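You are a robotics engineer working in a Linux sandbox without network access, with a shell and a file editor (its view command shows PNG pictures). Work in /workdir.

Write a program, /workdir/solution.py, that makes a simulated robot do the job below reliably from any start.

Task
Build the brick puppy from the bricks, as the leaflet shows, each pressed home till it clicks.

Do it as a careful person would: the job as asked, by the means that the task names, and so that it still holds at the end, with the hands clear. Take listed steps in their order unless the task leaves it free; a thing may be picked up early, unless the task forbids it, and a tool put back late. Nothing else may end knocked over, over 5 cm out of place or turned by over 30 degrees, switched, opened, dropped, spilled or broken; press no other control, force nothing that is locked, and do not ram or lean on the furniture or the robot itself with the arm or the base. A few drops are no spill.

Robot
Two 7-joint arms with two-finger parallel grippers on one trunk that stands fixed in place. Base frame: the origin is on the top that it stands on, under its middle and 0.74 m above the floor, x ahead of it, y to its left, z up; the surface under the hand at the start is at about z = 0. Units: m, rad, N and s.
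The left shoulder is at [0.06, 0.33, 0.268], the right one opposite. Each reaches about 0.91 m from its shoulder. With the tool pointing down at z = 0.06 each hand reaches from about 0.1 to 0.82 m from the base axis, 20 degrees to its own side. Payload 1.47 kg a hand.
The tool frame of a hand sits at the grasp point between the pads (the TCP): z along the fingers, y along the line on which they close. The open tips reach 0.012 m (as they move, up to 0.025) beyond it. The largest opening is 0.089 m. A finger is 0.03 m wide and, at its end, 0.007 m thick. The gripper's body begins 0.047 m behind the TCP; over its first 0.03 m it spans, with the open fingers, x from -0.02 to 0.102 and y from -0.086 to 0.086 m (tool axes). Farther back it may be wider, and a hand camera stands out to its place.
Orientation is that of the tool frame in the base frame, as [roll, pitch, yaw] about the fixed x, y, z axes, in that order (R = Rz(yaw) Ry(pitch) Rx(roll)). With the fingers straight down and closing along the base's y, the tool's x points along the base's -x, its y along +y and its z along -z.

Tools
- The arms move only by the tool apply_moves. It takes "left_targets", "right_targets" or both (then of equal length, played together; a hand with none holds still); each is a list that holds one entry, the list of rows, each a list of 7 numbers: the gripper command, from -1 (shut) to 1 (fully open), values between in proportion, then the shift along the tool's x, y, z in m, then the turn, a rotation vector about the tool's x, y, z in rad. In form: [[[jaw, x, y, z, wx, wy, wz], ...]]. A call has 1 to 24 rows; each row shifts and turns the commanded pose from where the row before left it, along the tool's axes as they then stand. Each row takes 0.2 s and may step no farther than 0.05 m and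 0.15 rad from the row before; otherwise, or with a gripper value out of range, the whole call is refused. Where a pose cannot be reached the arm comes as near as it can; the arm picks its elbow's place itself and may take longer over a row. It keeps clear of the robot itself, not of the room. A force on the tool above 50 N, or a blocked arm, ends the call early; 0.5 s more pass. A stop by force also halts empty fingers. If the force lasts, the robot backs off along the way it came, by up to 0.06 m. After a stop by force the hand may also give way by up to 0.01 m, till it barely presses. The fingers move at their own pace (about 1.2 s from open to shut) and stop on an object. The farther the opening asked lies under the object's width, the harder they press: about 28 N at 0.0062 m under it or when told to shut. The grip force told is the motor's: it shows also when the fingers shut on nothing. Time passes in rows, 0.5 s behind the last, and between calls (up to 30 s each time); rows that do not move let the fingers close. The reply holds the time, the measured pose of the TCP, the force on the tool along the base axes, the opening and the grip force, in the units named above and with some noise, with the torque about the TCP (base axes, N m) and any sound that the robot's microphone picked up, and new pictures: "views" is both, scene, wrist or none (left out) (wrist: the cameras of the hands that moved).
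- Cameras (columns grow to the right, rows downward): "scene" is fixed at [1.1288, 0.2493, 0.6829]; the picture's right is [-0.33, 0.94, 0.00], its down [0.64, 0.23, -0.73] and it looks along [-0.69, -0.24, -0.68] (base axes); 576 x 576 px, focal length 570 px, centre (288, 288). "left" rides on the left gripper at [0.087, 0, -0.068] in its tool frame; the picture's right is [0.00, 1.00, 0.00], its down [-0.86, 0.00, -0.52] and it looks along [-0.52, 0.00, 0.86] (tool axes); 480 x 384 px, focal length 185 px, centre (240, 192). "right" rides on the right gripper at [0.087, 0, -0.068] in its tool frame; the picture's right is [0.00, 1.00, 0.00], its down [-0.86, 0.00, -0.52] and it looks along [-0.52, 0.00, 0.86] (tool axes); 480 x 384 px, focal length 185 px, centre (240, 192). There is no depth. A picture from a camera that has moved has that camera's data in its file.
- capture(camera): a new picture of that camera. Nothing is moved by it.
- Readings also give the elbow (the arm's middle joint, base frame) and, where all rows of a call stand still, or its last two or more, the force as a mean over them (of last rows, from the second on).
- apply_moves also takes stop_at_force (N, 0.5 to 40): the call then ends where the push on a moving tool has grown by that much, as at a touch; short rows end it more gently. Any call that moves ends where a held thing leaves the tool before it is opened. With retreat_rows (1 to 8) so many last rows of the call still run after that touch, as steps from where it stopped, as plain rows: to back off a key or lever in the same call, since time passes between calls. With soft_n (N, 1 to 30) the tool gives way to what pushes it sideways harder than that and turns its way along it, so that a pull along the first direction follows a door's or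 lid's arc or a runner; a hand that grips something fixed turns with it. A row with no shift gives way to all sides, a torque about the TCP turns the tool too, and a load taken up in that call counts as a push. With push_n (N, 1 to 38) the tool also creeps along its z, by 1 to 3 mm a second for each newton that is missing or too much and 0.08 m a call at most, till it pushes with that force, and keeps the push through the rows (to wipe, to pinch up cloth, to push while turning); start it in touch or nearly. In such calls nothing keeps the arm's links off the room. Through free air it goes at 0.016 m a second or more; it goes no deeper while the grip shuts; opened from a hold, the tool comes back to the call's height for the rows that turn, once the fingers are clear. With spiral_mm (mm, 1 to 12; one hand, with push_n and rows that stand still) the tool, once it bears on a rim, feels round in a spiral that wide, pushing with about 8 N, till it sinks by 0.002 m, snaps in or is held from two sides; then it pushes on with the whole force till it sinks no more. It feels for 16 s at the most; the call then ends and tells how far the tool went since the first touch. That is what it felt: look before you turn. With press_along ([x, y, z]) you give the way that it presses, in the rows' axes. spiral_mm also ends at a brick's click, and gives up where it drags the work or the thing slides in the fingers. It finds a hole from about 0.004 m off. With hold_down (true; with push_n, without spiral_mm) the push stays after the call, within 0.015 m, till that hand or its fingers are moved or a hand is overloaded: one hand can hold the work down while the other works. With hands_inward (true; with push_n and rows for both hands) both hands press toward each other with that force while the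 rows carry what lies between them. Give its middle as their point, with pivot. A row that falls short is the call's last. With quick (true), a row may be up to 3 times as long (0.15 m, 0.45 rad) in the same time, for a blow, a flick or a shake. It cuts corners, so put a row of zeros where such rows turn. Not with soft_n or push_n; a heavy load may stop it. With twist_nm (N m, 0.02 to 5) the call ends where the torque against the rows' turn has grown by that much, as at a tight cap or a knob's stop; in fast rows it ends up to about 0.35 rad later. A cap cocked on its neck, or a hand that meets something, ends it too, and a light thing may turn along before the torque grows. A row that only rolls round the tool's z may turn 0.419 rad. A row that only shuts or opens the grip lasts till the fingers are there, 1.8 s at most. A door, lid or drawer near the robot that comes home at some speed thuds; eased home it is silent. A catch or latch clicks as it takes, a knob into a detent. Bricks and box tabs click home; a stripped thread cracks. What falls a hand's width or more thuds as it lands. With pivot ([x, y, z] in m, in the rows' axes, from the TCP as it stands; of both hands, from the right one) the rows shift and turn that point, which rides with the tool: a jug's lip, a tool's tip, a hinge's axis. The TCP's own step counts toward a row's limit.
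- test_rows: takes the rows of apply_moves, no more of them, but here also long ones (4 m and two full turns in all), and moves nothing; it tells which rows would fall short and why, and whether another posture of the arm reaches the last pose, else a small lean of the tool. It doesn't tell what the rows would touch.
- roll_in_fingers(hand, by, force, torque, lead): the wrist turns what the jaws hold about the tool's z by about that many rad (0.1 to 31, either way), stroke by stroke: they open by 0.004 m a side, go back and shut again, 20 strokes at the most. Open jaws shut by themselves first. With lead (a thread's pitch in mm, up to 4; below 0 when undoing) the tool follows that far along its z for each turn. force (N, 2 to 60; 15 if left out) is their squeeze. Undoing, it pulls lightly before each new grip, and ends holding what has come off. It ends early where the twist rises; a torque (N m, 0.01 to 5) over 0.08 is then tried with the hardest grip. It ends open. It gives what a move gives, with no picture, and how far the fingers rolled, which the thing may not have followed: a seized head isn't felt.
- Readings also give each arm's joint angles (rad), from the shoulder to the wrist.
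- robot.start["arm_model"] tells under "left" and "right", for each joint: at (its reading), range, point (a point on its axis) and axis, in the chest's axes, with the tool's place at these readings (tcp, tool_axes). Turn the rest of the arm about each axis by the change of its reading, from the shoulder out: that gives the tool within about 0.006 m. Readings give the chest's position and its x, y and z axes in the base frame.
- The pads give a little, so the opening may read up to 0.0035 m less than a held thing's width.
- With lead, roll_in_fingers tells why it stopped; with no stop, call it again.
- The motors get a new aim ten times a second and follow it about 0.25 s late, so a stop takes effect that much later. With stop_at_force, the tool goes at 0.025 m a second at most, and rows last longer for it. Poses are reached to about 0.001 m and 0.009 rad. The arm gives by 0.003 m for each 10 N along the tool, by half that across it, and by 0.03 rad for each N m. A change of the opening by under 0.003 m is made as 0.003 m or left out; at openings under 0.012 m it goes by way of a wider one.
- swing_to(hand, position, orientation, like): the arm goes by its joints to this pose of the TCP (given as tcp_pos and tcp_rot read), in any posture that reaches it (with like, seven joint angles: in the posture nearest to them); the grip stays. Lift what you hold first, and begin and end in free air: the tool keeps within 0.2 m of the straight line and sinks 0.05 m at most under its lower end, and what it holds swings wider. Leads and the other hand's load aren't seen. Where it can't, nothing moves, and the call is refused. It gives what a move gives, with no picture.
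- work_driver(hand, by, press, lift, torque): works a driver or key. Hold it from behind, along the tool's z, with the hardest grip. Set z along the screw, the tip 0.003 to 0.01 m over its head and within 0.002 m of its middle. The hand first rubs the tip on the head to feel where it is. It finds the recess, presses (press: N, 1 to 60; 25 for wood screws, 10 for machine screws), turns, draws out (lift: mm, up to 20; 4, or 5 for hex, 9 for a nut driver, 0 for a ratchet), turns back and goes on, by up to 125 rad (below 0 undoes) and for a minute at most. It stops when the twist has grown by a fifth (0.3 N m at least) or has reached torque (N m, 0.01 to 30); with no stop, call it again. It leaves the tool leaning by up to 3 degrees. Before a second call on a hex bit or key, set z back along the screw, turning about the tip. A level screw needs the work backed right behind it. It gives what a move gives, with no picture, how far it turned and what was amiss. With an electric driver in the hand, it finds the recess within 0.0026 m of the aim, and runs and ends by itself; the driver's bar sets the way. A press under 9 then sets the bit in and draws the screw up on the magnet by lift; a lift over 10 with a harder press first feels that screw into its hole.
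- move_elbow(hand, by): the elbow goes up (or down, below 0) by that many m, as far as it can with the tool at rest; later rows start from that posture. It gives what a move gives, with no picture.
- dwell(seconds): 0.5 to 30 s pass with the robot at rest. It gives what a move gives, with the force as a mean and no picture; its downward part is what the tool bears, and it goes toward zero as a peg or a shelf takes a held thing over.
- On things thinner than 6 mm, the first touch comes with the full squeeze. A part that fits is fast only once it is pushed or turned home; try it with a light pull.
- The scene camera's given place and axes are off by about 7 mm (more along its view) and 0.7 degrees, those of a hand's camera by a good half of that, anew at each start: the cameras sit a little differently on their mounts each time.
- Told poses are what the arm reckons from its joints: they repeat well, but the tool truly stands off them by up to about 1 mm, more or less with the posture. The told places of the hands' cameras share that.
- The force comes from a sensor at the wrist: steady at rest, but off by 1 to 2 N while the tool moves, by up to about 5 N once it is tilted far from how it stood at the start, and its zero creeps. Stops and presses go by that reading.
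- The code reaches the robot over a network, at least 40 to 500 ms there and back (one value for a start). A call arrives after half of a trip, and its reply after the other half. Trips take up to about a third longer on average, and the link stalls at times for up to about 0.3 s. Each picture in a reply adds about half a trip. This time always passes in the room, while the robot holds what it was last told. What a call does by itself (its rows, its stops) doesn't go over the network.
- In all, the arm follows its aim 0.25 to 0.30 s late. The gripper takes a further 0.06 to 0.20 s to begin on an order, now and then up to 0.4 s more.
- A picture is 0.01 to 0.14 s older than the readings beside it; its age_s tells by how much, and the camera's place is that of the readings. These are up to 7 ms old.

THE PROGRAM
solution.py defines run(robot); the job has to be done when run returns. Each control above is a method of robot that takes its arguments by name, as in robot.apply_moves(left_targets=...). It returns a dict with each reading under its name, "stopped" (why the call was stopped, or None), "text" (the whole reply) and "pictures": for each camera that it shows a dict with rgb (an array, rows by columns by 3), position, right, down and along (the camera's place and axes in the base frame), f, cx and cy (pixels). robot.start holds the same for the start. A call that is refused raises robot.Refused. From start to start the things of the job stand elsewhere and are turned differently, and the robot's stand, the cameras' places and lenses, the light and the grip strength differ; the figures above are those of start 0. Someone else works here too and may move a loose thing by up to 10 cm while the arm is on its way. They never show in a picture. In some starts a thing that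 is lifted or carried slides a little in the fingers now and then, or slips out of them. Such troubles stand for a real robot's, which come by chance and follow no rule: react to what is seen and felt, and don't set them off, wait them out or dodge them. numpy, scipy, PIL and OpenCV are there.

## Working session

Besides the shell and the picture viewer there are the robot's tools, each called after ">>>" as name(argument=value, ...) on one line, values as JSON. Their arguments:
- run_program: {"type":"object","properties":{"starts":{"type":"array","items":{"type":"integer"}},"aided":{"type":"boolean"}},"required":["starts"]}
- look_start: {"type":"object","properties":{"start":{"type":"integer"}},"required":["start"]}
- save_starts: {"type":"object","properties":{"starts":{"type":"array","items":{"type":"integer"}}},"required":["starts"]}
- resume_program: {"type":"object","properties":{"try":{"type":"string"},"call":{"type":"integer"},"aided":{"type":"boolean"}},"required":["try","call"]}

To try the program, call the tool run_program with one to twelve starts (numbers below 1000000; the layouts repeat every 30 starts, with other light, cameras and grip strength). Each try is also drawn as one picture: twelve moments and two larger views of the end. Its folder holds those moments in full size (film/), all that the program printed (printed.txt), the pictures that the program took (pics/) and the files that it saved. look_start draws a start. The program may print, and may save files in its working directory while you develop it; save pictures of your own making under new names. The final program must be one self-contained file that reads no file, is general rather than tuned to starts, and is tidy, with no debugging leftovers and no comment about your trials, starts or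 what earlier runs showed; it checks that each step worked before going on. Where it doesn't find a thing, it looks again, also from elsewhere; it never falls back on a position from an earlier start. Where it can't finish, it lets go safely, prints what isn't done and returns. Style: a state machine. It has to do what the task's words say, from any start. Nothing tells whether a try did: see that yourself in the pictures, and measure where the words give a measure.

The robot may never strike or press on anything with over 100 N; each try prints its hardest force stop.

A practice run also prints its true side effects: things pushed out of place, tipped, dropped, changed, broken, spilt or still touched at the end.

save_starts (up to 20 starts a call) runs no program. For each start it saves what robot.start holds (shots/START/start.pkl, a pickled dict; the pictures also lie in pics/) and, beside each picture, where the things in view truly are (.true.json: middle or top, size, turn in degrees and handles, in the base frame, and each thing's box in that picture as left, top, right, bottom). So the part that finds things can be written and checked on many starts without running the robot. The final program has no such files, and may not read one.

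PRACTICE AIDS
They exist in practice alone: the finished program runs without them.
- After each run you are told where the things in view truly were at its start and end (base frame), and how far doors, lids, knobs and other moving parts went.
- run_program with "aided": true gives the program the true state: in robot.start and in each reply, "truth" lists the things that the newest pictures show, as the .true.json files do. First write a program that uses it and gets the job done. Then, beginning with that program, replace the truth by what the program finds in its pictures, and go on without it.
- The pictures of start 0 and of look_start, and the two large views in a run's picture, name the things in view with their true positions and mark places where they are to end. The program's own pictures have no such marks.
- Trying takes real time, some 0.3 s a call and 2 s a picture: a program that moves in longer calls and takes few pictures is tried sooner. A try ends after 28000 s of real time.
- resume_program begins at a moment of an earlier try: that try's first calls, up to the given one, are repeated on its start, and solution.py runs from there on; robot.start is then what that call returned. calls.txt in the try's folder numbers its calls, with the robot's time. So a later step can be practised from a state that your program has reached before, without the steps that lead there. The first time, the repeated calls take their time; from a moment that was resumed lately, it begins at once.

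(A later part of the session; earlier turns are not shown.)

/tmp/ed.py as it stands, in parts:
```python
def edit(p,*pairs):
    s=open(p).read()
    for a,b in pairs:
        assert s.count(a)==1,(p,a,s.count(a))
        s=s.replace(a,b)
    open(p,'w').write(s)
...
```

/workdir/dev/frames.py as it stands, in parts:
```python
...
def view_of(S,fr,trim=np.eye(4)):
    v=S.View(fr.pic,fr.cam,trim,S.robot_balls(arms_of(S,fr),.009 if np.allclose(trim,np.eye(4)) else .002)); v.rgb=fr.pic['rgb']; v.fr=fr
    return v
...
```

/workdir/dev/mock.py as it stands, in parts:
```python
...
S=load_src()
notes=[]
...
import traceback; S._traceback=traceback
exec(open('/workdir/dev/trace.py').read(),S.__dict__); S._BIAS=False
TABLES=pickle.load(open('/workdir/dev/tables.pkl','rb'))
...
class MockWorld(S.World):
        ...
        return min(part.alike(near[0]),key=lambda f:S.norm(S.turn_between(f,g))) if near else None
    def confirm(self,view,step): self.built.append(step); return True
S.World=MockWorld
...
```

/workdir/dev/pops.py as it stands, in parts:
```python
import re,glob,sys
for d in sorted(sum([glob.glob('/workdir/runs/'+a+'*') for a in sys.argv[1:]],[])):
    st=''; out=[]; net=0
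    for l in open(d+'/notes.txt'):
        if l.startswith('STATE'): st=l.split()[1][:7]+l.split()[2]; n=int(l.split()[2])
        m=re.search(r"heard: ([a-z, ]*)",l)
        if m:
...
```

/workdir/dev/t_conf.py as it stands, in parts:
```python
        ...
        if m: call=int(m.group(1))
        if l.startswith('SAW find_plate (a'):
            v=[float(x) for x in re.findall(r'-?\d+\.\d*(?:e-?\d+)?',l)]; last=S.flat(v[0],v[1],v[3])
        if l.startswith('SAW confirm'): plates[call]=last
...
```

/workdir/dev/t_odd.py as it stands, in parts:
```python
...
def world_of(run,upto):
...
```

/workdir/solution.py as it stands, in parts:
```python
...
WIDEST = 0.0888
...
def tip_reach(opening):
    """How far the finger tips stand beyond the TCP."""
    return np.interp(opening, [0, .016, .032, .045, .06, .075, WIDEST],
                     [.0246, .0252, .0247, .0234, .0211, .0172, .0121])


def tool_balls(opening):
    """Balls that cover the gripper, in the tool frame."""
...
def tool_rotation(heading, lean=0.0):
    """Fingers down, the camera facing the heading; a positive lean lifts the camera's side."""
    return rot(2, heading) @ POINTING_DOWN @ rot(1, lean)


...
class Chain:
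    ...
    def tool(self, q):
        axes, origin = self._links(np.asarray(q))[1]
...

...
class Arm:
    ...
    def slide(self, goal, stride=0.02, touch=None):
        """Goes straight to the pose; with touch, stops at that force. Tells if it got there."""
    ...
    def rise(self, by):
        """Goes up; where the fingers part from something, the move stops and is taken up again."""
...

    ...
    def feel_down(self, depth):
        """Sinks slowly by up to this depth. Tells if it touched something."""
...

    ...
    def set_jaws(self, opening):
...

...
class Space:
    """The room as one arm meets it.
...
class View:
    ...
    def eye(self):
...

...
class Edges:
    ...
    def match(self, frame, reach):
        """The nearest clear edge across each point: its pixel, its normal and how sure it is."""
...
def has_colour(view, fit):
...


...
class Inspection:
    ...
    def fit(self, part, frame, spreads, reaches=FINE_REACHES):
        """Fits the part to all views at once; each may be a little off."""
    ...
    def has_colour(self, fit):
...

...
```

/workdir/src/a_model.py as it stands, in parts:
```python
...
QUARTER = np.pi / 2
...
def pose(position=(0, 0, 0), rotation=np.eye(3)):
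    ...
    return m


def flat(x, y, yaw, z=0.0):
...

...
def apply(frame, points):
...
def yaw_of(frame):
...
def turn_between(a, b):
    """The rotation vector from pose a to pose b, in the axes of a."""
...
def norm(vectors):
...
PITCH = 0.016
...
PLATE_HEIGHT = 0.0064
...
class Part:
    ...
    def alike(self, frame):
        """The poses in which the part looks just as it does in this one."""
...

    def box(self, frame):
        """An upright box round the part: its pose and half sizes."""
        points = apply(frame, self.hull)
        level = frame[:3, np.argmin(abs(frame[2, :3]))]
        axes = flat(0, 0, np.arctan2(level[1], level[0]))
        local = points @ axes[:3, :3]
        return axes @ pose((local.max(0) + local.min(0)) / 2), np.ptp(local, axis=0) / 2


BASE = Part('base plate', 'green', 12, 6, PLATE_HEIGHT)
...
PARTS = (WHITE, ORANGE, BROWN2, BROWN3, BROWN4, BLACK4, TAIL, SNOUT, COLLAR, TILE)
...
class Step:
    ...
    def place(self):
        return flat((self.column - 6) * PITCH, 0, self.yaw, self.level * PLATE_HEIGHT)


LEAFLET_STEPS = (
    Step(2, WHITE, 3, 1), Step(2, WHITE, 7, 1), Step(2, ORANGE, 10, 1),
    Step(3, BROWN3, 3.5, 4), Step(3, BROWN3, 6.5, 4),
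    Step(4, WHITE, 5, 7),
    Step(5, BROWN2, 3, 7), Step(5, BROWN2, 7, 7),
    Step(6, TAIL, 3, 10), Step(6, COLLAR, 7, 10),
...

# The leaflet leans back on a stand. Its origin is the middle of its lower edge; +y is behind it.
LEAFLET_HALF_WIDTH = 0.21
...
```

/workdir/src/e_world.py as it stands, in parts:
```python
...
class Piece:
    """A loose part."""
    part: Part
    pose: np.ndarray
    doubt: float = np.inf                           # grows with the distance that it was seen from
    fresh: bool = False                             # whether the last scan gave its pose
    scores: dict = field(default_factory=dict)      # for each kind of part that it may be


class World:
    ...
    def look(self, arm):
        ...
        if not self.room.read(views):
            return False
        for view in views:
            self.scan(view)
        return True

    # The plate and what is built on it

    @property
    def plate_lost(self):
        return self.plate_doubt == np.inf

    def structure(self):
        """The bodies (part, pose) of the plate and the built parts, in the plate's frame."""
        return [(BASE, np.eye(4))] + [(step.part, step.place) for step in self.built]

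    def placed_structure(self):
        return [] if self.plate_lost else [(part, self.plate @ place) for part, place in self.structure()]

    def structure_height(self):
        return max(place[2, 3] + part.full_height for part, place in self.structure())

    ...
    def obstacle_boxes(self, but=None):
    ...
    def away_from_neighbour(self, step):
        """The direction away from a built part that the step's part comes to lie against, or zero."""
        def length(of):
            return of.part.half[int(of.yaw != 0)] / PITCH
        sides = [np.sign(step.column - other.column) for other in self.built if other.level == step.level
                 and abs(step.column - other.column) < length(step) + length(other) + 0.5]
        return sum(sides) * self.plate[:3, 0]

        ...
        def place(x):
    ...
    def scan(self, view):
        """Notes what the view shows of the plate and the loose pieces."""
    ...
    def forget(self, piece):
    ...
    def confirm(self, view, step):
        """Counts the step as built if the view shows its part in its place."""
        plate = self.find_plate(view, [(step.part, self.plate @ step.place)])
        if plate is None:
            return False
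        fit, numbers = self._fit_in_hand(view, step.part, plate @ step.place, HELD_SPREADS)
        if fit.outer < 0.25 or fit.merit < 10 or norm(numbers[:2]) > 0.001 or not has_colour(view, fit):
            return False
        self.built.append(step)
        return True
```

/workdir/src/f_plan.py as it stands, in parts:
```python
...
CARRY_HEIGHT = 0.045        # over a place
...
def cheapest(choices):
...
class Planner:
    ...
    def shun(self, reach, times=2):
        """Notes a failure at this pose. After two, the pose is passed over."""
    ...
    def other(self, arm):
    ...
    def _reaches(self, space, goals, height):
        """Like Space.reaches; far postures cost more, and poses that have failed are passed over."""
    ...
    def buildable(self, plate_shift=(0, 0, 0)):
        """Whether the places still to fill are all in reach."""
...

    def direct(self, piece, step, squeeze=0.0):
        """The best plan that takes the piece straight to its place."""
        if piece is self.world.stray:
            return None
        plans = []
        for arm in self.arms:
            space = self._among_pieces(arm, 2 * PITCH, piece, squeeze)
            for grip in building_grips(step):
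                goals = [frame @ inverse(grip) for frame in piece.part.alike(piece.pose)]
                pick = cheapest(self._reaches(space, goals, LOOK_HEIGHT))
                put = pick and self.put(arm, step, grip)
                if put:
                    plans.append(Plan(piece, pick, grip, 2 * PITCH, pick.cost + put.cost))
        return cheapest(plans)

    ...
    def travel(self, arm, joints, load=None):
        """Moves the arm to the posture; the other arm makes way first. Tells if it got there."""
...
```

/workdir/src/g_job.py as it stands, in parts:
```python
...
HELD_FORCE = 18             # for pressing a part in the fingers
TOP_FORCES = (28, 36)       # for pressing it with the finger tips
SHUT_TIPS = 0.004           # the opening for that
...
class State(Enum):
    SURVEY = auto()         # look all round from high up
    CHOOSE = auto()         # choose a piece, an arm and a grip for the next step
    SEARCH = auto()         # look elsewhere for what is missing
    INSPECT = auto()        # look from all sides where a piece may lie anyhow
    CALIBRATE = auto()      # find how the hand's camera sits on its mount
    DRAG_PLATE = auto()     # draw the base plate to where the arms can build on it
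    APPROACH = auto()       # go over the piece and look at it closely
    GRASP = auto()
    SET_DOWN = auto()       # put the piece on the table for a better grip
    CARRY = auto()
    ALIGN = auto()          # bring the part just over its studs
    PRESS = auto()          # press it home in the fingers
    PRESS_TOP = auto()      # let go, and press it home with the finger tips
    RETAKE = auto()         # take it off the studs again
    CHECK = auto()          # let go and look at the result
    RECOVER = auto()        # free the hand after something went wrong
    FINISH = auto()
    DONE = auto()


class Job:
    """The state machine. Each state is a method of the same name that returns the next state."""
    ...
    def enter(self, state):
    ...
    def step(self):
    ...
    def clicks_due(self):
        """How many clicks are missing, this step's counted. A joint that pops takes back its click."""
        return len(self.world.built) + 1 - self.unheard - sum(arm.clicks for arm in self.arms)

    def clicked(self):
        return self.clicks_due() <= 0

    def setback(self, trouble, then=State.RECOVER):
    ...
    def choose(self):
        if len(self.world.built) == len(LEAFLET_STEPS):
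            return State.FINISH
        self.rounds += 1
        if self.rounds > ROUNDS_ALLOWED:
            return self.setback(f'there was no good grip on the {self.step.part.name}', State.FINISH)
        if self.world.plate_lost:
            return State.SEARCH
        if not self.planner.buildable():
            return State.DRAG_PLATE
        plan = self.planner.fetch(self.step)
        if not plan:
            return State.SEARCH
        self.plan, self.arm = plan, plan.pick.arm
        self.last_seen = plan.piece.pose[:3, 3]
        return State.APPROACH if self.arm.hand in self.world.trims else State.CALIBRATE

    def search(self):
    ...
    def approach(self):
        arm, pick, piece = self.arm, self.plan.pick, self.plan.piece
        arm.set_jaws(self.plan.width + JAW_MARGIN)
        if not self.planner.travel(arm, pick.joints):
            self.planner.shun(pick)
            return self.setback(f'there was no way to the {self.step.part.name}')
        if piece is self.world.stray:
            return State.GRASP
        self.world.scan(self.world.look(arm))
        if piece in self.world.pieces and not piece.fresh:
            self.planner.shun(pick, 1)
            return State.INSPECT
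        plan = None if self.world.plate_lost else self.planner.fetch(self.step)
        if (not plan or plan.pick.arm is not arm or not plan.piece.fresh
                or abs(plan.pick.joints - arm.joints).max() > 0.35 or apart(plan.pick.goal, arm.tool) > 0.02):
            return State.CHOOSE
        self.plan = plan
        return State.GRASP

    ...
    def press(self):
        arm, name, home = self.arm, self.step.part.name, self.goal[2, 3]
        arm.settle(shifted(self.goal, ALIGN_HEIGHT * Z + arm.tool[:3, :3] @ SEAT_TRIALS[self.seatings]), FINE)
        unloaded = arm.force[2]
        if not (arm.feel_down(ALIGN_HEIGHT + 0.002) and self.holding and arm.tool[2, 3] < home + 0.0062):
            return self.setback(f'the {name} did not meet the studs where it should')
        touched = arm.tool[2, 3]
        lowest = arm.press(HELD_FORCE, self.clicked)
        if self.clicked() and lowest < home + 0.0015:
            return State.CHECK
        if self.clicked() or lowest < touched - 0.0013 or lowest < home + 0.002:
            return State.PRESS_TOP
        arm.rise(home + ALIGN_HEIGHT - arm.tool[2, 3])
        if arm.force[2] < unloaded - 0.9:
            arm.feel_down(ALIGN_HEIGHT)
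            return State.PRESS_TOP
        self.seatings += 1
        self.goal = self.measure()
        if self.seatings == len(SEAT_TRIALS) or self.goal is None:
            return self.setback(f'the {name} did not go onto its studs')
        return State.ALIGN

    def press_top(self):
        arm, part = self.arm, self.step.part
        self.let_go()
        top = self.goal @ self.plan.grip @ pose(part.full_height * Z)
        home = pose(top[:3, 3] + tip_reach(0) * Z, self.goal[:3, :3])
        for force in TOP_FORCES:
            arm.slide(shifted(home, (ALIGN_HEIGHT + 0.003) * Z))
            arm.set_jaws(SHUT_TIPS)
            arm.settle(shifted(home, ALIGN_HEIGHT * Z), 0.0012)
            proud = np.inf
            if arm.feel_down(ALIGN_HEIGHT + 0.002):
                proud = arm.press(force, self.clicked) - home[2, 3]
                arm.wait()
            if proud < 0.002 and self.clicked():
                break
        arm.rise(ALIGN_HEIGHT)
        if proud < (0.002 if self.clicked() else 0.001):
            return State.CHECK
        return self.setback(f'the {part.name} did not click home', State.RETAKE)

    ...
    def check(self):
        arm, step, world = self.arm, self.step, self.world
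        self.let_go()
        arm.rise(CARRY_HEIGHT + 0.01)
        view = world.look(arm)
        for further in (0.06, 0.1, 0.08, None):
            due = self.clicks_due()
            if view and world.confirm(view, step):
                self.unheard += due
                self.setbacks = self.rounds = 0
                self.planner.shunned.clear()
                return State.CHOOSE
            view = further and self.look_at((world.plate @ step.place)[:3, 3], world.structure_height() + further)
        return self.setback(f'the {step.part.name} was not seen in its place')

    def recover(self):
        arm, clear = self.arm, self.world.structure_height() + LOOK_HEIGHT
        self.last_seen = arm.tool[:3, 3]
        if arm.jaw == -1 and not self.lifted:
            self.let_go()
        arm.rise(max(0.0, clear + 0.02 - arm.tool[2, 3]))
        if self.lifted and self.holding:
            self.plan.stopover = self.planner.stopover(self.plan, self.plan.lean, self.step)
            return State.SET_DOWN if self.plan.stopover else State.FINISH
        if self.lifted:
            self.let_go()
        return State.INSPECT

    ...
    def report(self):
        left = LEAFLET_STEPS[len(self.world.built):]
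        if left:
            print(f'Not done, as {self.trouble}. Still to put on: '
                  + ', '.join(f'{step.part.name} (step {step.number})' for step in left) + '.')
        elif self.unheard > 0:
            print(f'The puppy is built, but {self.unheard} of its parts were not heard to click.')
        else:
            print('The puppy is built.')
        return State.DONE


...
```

```bash
cd /workdir && export OMP_NUM_THREADS=1 && python - <<'E'
import sys; sys.path.insert(0,'dev')
from ed import *
edit('src/a_model.py',("""        return flat((self.column - 6) * PITCH, 0, self.yaw, self.level * PLATE_HEIGHT)
""","""        return flat((self.column - 6) * PITCH, 0, self.yaw, self.level * PLATE_HEIGHT)

    def covers(self, column, margin):
        \"\"\"Whether the part comes within so many studs of the column.\"\"\"
        return abs(column - self.column) < self.part.half[int(self.yaw != 0)] / PITCH + margin
"""),
("# The leaflet leans back","LEG_COLUMNS = (7, 3)\n\n# The leaflet leans back"))
edit('src/e_world.py',
("""        def length(of):
            return of.part.half[int(of.yaw != 0)] / PITCH
        sides = [np.sign(step.column - other.column) for other in self.built if other.level == step.level
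                 and abs(step.column - other.column) < length(step) + length(other) + 0.5]
""","""        sides = [side for side in (1, -1) for other in self.built
                 if other.level == step.level and other.covers(step.column - side * step.length, 0.5)]
"""),
("    fresh: bool = False                             # whether the last scan gave its pose\n","    fresh: bool = False                             # whether the last scan gave its pose\n    visited: bool = False                           # whether a hand has been over it\n"),
('''"""Counts the step as built if the view shows its part in its place."""''','''"""Whether the view shows the step's part in its place."""'''),
("""        if fit.outer < 0.25 or fit.merit < 10 or norm(numbers[:2]) > 0.001 or not has_colour(view, fit):
            return False
        self.built.append(step)
        return True
""","""        return fit.outer > 0.25 and fit.merit > 10 and norm(numbers[:2]) < 0.0025 and has_colour(view, fit)
"""))
edit('src/a_model.py',("""    def covers(self, column, margin):""","""    @property
    def length(self):
        \"\"\"How far the part reaches along the plate to either side of its middle, in studs.\"\"\"
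        return self.part.half[int(self.yaw != 0)] / PITCH

    def covers(self, column, margin):"""),("self.part.half[int(self.yaw != 0)] / PITCH + margin","self.length + margin"),
("""    def box(self, frame):""","""    def matches(self, a, b):
        \"\"\"Whether the part lies much the same in two poses.\"\"\"
        return norm(a[:3, 3] - b[:3, 3]) < 0.0025 and any(norm(turn_between(a, twin)) < 0.08 for twin in self.alike(b))

    def box(self, frame):"""))
edit('src/f_plan.py',("    def direct(self, piece","""    def top_touch(self, column):
        \"\"\"The best pose that has the shut finger tips just over what is built at this column, or None.\"\"\"
        world = self.world
        top = max((step.place[2, 3] + step.part.full_height for step in world.built if step.covers(column, 0.3)),
                  default=BASE.full_height)
        spot = apply(world.plate, ((column - 6) * PITCH, 0, top + tip_reach(0) + 0.009))
        goals = [pose(spot, tool_rotation(yaw_of(world.plate) + turn)) for turn in (QUARTER, -QUARTER)]
        return cheapest(reach for arm in self.arms for reach in self._reaches(
            Space(arm, world.room, tool_balls(0), world.obstacle_boxes()), goals, CARRY_HEIGHT))

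    def direct(self, piece"""))
edit('src/g_job.py',
("    RECOVER = auto() ","    FIRM = auto()           # press over the legs, where a joint has popped\n    RECOVER = auto() "),
("""        \"\"\"How many clicks are missing, this step's counted. A joint that pops takes back its click.\"\"\"
        return len(self.world.built) + 1 - self.unheard - sum(arm.clicks for arm in self.arms)

    def clicked(self):
        return self.clicks_due() <= 0
""","""        \"\"\"How many of the built parts' clicks are missing. A joint that pops takes back its click.\"\"\"
        return len(self.world.built) - sum(arm.clicks for arm in self.arms)

    def clicked(self):
        \"\"\"Whether this step has added a click.\"\"\"
        return self.clicks_due() < self.unheard

    def all_clicked(self):
        return self.clicks_due() < 0

    def advance(self):
        \"\"\"Counts the step as built.\"\"\"
        self.world.built.append(self.step)
        self.setbacks = self.rounds = 0
        self.planner.shunned.clear()
        return State.FIRM
"""),
("""        if not self.planner.buildable():""","""        stray = self.world.stray
        if stray and stray.part.matches(stray.pose, self.world.plate @ self.step.place):
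            self.world.forget(stray)
            return self.advance()
        if not self.planner.buildable():"""),
("""        self.world.scan(self.world.look(arm))
        if piece in self.world.pieces and not piece.fresh:
            self.planner.shun(pick, 1)
            return State.INSPECT
""","""        visited, piece.visited = piece.visited, True
        self.world.scan(self.world.look(arm))
        if piece in self.world.pieces and piece.part is self.step.part:
            if visited and piece.part.matches(piece.pose, pick.goal @ self.plan.grip):
                return State.GRASP
            if not piece.fresh:
                return State.INSPECT
"""),
("arm.press(HELD_FORCE, self.clicked)","arm.press(HELD_FORCE, self.all_clicked)"),
("arm.press(force, self.clicked)","arm.press(force, self.all_clicked)"),
("""            due = self.clicks_due()
            if view and world.confirm(view, step):
                self.unheard += due
                self.setbacks = self.rounds = 0
                self.planner.shunned.clear()
                return State.CHOOSE
""","""            if view and world.confirm(view, step):
                return self.advance()
"""),
("    def recover(self):","""    def firm(self):
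        for column in LEG_COLUMNS:
            touch = self.clicks_due() > 0 and self.planner.top_touch(column)
            if touch:
                arm = self.arm = touch.arm
                arm.set_jaws(SHUT_TIPS)
                if (self.planner.travel(arm, touch.joints) and arm.slide(touch.goal, 0.005, touch=5)
                        and arm.feel_down(0.016)):
                    arm.press(TOP_FORCES[-1], lambda: self.clicks_due() <= 0)
                arm.rise(CARRY_HEIGHT)
        self.unheard = self.clicks_due()
        return State.CHOOSE

    def recover(self):"""),
("""        elif self.unheard > 0:
            print(f'The puppy is built, but {self.unheard} of its parts were not heard to click.')""","""        elif self.clicks_due() > 0:
            print(f'The puppy is built, but {self.clicks_due()} of its parts were not heard to click.')"""))
edit('dev/mock.py',("def confirm(self,view,step): self.built.append(step); return True","def confirm(self,view,step): return True"))
E
cat > dev/snap.py <<'E'
"""snap.py run call : pickles the world as it was at that call, for resumed tries."""
import sys; sys.path.insert(0,'/workdir/dev')
from t_odd import *
run,upto=sys.argv[1],int(sys.argv[2]); F,W=world_of(run,upto); call=0; net=0
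for l in open(glob.glob('/workdir/runs/'+run+'*')[0]+'/notes.txt'):
    m=re.match(r'  #(\d+)',l)
    if m: call=int(m.group(1))
    if call>upto: break
    if l.startswith('SAW find_plate (a'):
        v=[float(x) for x in re.findall(r'-?\d+\.\d*(?:e-?\d+)?',l)]; plate=S.flat(v[0],v[1],v[3])
    if l.startswith('STATE'): n=int(l.split()[2])
    m=re.search(r"heard: ([a-z, ]*)",l)
    if m: net+=m.group(1).count('click')-m.group(1).count('pop')
W.plate,W.plate_doubt,W.built,W.pieces=plate,.2,list(S.LEAFLET_STEPS[:n]),[]
for f in F:
    if f.state=='SURVEY': W.scan(view_of(S,f,W.trims.get(f.cam,np.eye(4))))
d=dict(room=vars(W.room),trims=W.trims,plate=plate,n=n,net=net,pieces=[(S.PARTS.index(p.part),p.pose) for p in W.pieces])
open('/workdir/dev/snap_data.py','w').write('_SNAP = %r\n'%pickle.dumps(d)); print(n,net,plate[:3,3],list(W.trims))
E
cat > dev/resume.py <<'E'


def _resumed(self, _old=Job.run):
    d = _pickle.loads(_SNAP); w = self.world
    vars(w.room).update(d['room']); w.trims = d['trims']; w.plate, w.plate_doubt = d['plate'], 0.2
    w.built = list(LEAFLET_STEPS[:d['n']]); w.pieces = [Piece(PARTS[i], f, 0.6, scores={PARTS[i]: 0}) for i, f in d['pieces']]
    self.arms[0].clicks, self.arms[1].clicks = d['net'], 0
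    for arm in self.arms:
        arm.jaw = 2 * arm.opening / WIDEST - 1
    state = _begin(self)
    while state is not State.DONE:
        state = self.enter(state)


Job.run = _resumed
E
cat > dev/begin.py <<'E'


def _begin(self):
    global LEG_COLUMNS
    for c in (7, 3, 8, 6, 10):
        LEG_COLUMNS = (c,)
        self.firm(); print(c, 'due', self.clicks_due(), self.arm.hand, self.arm.tool[:3, 3])
    return State.FINISH
E
timeout 300 python dev/snap.py 018_start103 698 && cat src/*.py dev/trace.py dev/snap_data.py dev/resume.py dev/begin.py dev/wrap.py > solution.py && python -m py_compile solution.py
```

```text
14 13 [ 0.5386 -0.1304  0.    ] ['right', 'left']
```

>>> resume_program(try="018_start103", call=698, aided=true)

```text
start 103: the program ran to its end; ended at 1344 s after 78 calls; force stops 0; side effects: none; picture: runs/019_start103/film.png
truly, at the start (base frame, m): green base plate middle [0.544, -0.13, 0.005], turned -131.0 degrees; white two-by-two brick middle [0.864, -0.005, 0.012], turned 153.0 degrees; white two-by-two brick middle [0.14, 0.128, 0.012], turned 75.0 degrees; orange two-by-two brick middle [0.452, 0.121, 0.012], turned 53.0 degrees; brown two-by-three brick middle [0.401, 0.043, 0.012], turned 169.0 degrees; brown two-by-three brick middle [0.282, -0.142, 0.012], turned 88.0 degrees; white two-by-two brick middle [0.746, 0.175, 0.012], turned -111.0 degrees; brown two-by-two brick middle [0.375, -0.056, 0.012], turned 141.0 degrees; brown two-by-two brick middle [0.582, 0.093, 0.012], turned -1.0 degrees; white two-by-two sloped brick middle [0.216, -0.046, 0.012], turned 93.0 degrees; red two-by-two building plate middle [0.758, -0.153, 0.005], turned 151.0 degrees; brown two-by-four brick middle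 [0.708, -0.041, 0.012], turned 5.0 degrees; black two-by-four brick middle [0.835, 0.119, 0.012], turned 73.0 degrees; beige two-by-two sloped brick middle [0.703, 0.068, 0.012], turned -67.0 degrees; brown two-by-two building tile middle [0.795, -0.077, 0.003], turned 54.0 degrees; leaflet middle [0.456, -0.349, 0.133], turned 179.0 degrees
truly, at the end (base frame, m): green base plate middle [0.539, -0.13, 0.005], turned -129.0 degrees; white two-by-two brick middle [0.529, -0.143, 0.057], turned 141.0 degrees; white two-by-two brick middle [0.549, -0.118, 0.018], turned 141.0 degrees; orange two-by-two brick middle [0.579, -0.08, 0.018], turned -39.0 degrees; brown two-by-three brick middle [0.514, -0.161, 0.037], turned -129.0 degrees; brown two-by-three brick middle [0.544, -0.124, 0.037], turned -129.0 degrees; white two-by-two brick middle [0.509, -0.168, 0.018], turned 51.0 degrees; brown two-by-two brick middle [0.509, -0.167, 0.057], turned 141.0 degrees; brown two-by-two brick middle [0.549, -0.118, 0.057], turned 141.0 degrees; white two-by-two sloped brick middle [0.509, -0.167, 0.076], turned 51.0 degrees; red two-by-two building plate middle [0.549, -0.118, 0.069], turned 51.0 degrees; brown two-by-four brick middle [0.548, -0.118, 0.082], turned -129.0 degrees; black two-by-four brick middle [0.538, -0.13, 0.101], turned -39.0 degrees; beige two-by-two sloped brick middle [0.558, -0.105, 0.102], turned 51.0 degrees; brown two-by-two building tile middle [0.538, -0.13, 0.112], turned -39.0 degrees; leaflet middle [0.456, -0.349, 0.133], turned 179.0 degrees
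7 due 1 left [ 0.5484 -0.1179  0.1844]
3 due 1 left [ 0.5046 -0.1722  0.1529]
8 due 3 left [ 0.5565 -0.1087  0.1793]
6 due 2 left [ 0.536  -0.1312  0.1841]
10 due 2 left [ 0.536  -0.1312  0.1841]
presses 00000000000000
The puppy is built, but 2 of its parts were not heard to click.
real 227 s, cpu 2 s
```

```bash
cd /workdir; ls; wc -l src/*.py; ls runs | tail -20; cat runs/019_start103/notes.txt | tail -60
```

```text
__pycache__
dev
pics
runs
shots
solution.py
src
start0
v
   212 src/a_model.py
   427 src/b_motion.py
   219 src/c_room.py
   422 src/d_fit.py
   299 src/e_world.py
   302 src/f_plan.py
   431 src/g_job.py
  2312 total
016_start43
017_start74
017_start75
017_start76
017_start77
017_start78
017_start79
017_start80
017_start82
018_start100
018_start101
018_start102
018_start103
018_start104
018_start95
018_start96
018_start97
018_start98
018_start99
019_start103
  #20 swing left 1252.8  [0.5087, -0.1675, 0.1662] F [-0.1, 1.2, 0.6] w 0.004 
  #21 apply left 1255.5 {'stop_at_force': 5} [0.5089, -0.168, 0.121] F [-0.1, 1.0, 0.5] w 0.004 
  #22 apply left 1258.6 {'stop_at_force': 3} [0.5087, -0.1681, 0.1125] F [-0.5, 1.1, 1.1] w 0.004 ["stopped in row 12 (left hand): the force on the tool changed by as much as was asked; the commanded pose now lies on the row's line, as far along as the tool got"]
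  #23 apply left 1259.9  [0.5087, -0.1682, 0.1125] F [0.2, 0.6, 4.2] w 0.004 
  #24 apply left 1261.2  [0.5087, -0.1681, 0.1123] F [-0.7, 0.1, 7.5] w 0.004 
  #25 apply left 1262.5  [0.5086, -0.1681, 0.1123] F [-0.5, 0.2, 10.5] w 0.004 
  #26 apply left 1263.8  [0.5083, -0.1685, 0.1121] F [-2.3, 1.7, 14.3] w 0.0036 
  #27 apply left 1265.0  [0.5078, -0.1687, 0.112] F [-0.6, 0.0, 17.2] w 0.004 
  #28 apply left 1266.4  [0.5068, -0.1695, 0.1115] F [-0.5, -1.4, 18.6] w 0.0043 
  #29 apply left 1267.6  [0.5053, -0.1718, 0.1109] F [-3.1, -2.8, 21.2] w 0.0053 
  #30 apply left 1268.9  [0.505, -0.172, 0.1106] F [-2.3, -1.6, 24.2] w 0.0059 
  #31 apply left 1270.2  [0.5046, -0.1723, 0.1102] F [-1.9, -0.9, 27.5] w 0.0069 
  #32 apply left 1271.5  [0.5043, -0.1726, 0.1099] F [-2.1, -0.4, 31.2] w 0.0076 
  #33 apply left 1272.8  [0.5041, -0.1727, 0.1094] F [-1.0, -0.1, 33.0] w 0.0083 
  #34 apply left 1273.9  [0.5039, -0.1728, 0.1092] F [-0.6, -0.4, 35.3] w 0.0089 
  #35 apply left 1274.8  [0.5038, -0.173, 0.109] F [-1.1, 0.1, 36.1] w 0.0092 
  #36 apply left 1275.7  [0.5038, -0.1731, 0.1089] F [-1.5, 0.7, 37.8] w 0.0096 
  #37 apply left 1280.0  [0.5058, -0.1719, 0.1112] F [0.6, 1.9, 4.7] w 0.0043 
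  #38 apply left 1281.4  [0.5046, -0.1722, 0.1529] F [-0.5, 1.2, 0.5] w 0.004 
  #39 swing left 1282.4  [0.5585, -0.1057, 0.192] F [-0.4, 1.1, 0.3] w 0.004 
  #40 apply left 1285.1 {'stop_at_force': 5} [0.5589, -0.1056, 0.1459] F [-0.5, 1.4, 0.5] w 0.004 
  #41 apply left 1288.2 {'stop_at_force': 3} [0.5589, -0.1058, 0.1381] F [-0.4, 1.1, 1.2] w 0.004 ["stopped in row 12 (left hand): the force on the tool changed by as much as was asked; the commanded pose now lies on the row's line, as far along as the tool got"]
  #42 apply left 1289.5  [0.5585, -0.1055, 0.138] F [0.3, 0.3, 4.6] w 0.004 
  #43 apply left 1290.8  [0.5586, -0.1056, 0.1379] F [-1.4, 1.7, 8.6] w 0.0036 
  #44 apply left 1292.1  [0.5584, -0.1054, 0.1378] F [0.2, 0.4, 10.7] w 0.0036 
  #45 apply left 1293.3  [0.558, -0.1061, 0.1379] F [-1.5, 1.3, 14.4] w 0.0036 
  #46 apply left 1294.8  [0.5578, -0.1062, 0.1378] F [-1.1, 0.2, 16.0] w 0.004 
  #47 apply left 1296.0  [0.5566, -0.1072, 0.1372] F [-1.4, -1.1, 19.1] w 0.0043 
  #48 apply left 1297.3  [0.556, -0.1082, 0.1363] F [-1.5, -1.9, 20.8] w 0.0056 ['heard: pop']
  #49 apply left 1298.6  [0.5558, -0.1082, 0.136] F [-1.5, -1.4, 24.4] w 0.0059 
  #50 apply left 1299.9  [0.5556, -0.1083, 0.1355] F [-0.7, -0.4, 27.9] w 0.0069 ['heard: pop']
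  #51 apply left 1301.1  [0.5554, -0.1084, 0.1353] F [-0.3, -0.9, 30.5] w 0.0076 
  #52 apply left 1302.5  [0.5553, -0.1086, 0.135] F [-1.7, 0.3, 34.0] w 0.0083 ['heard: click']
  #53 apply left 1303.5  [0.5551, -0.1087, 0.1348] F [-0.9, -0.2, 35.0] w 0.0089 
  #54 apply left 1304.4  [0.5549, -0.1089, 0.1346] F [-0.9, 0.7, 36.1] w 0.0092 
  #55 apply left 1305.3  [0.5548, -0.1092, 0.1344] F [-1.4, 1.2, 37.4] w 0.0096 
  #56 apply left 1309.6  [0.5571, -0.1081, 0.1369] F [-1.0, 2.0, 4.7] w 0.004 ['heard: pop']
  #57 apply left 1310.9  [0.5565, -0.1087, 0.1793] F [-0.3, 1.0, 0.1] w 0.004 
  #58 swing left 1312.0  [0.5386, -0.1303, 0.1932] F [0.0, 0.7, 0.5] w 0.004 
  #59 apply left 1314.5 {'stop_at_force': 5} [0.5388, -0.1307, 0.1493] F [-0.1, 0.9, 0.2] w 0.004 
  #60 apply left 1317.9 {'stop_at_force': 3} [0.5387, -0.1309, 0.1408] F [-0.4, 0.8, 1.3] w 0.004 ['heard: click', "stopped in row 14 (left hand): the force on the tool changed by as much as was asked; the commanded pose now lies on the row's line, as far along as the tool got"]
  #61 apply left 1320.2  [0.5376, -0.1309, 0.14] F [-0.8, 0.5, 3.7] w 0.0 
  #62 apply left 1321.4  [0.5374, -0.1309, 0.1398] F [-1.0, 0.2, 6.9] w 0.0 
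  #63 apply left 1322.7  [0.5371, -0.1312, 0.1395] F [-1.0, 0.2, 10.2] w 0.0 
  #64 apply left 1324.0  [0.5371, -0.1309, 0.1396] F [-0.8, 0.0, 13.7] w 0.0 
  #65 apply left 1325.3  [0.537, -0.1308, 0.1395] F [-0.5, -0.4, 16.6] w 0.0 
  #66 apply left 1326.6  [0.537, -0.1308, 0.1394] F [-1.6, 0.7, 19.0] w 0.0 
  #67 apply left 1327.9  [0.5368, -0.1308, 0.1394] F [-0.5, 1.2, 22.1] w 0.0 
  #68 apply left 1329.2  [0.5368, -0.1307, 0.1393] F [-1.0, 0.3, 25.0] w 0.0 
  #69 apply left 1330.5  [0.5366, -0.1307, 0.1393] F [-0.9, 0.3, 28.5] w 0.0 
  #70 apply left 1331.7  [0.5364, -0.1307, 0.1392] F [-0.7, 0.5, 31.9] w 0.0 
  #71 apply left 1333.0  [0.5363, -0.1307, 0.1392] F [-0.1, 0.5, 35.2] w 0.0 
  #72 apply left 1333.9  [0.5363, -0.1307, 0.1392] F [-1.2, 0.7, 36.4] w 0.0 
  #73 apply left 1334.8  [0.5362, -0.1306, 0.1392] F [0.4, 0.2, 37.2] w 0.0 
  #74 apply left 1335.7  [0.5356, -0.1312, 0.1394] F [-0.1, 0.0, 38.7] w 0.0 
  #75 apply left 1339.9  [0.5357, -0.1313, 0.1399] F [-0.1, 0.7, 1.6] w 0.0 ['heard: pop, click']
  #76 apply left 1341.1  [0.5359, -0.1312, 0.1707] F [-0.2, 0.7, 0.6] w 0.004 ['stopped in row 3 (left hand): the held thing left the tool; the commanded pose is now the measured one']
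  #77 apply left 1342.0  [0.536, -0.1312, 0.1841] F [-0.2, 0.9, -0.1] w 0.004 
STATE FINISH 14  cpu 2 
  #78 apply left 1343.5  [0.5361, -0.1311, 0.2449] F [-0.1, 0.9, 0.2] w 0.004 
```

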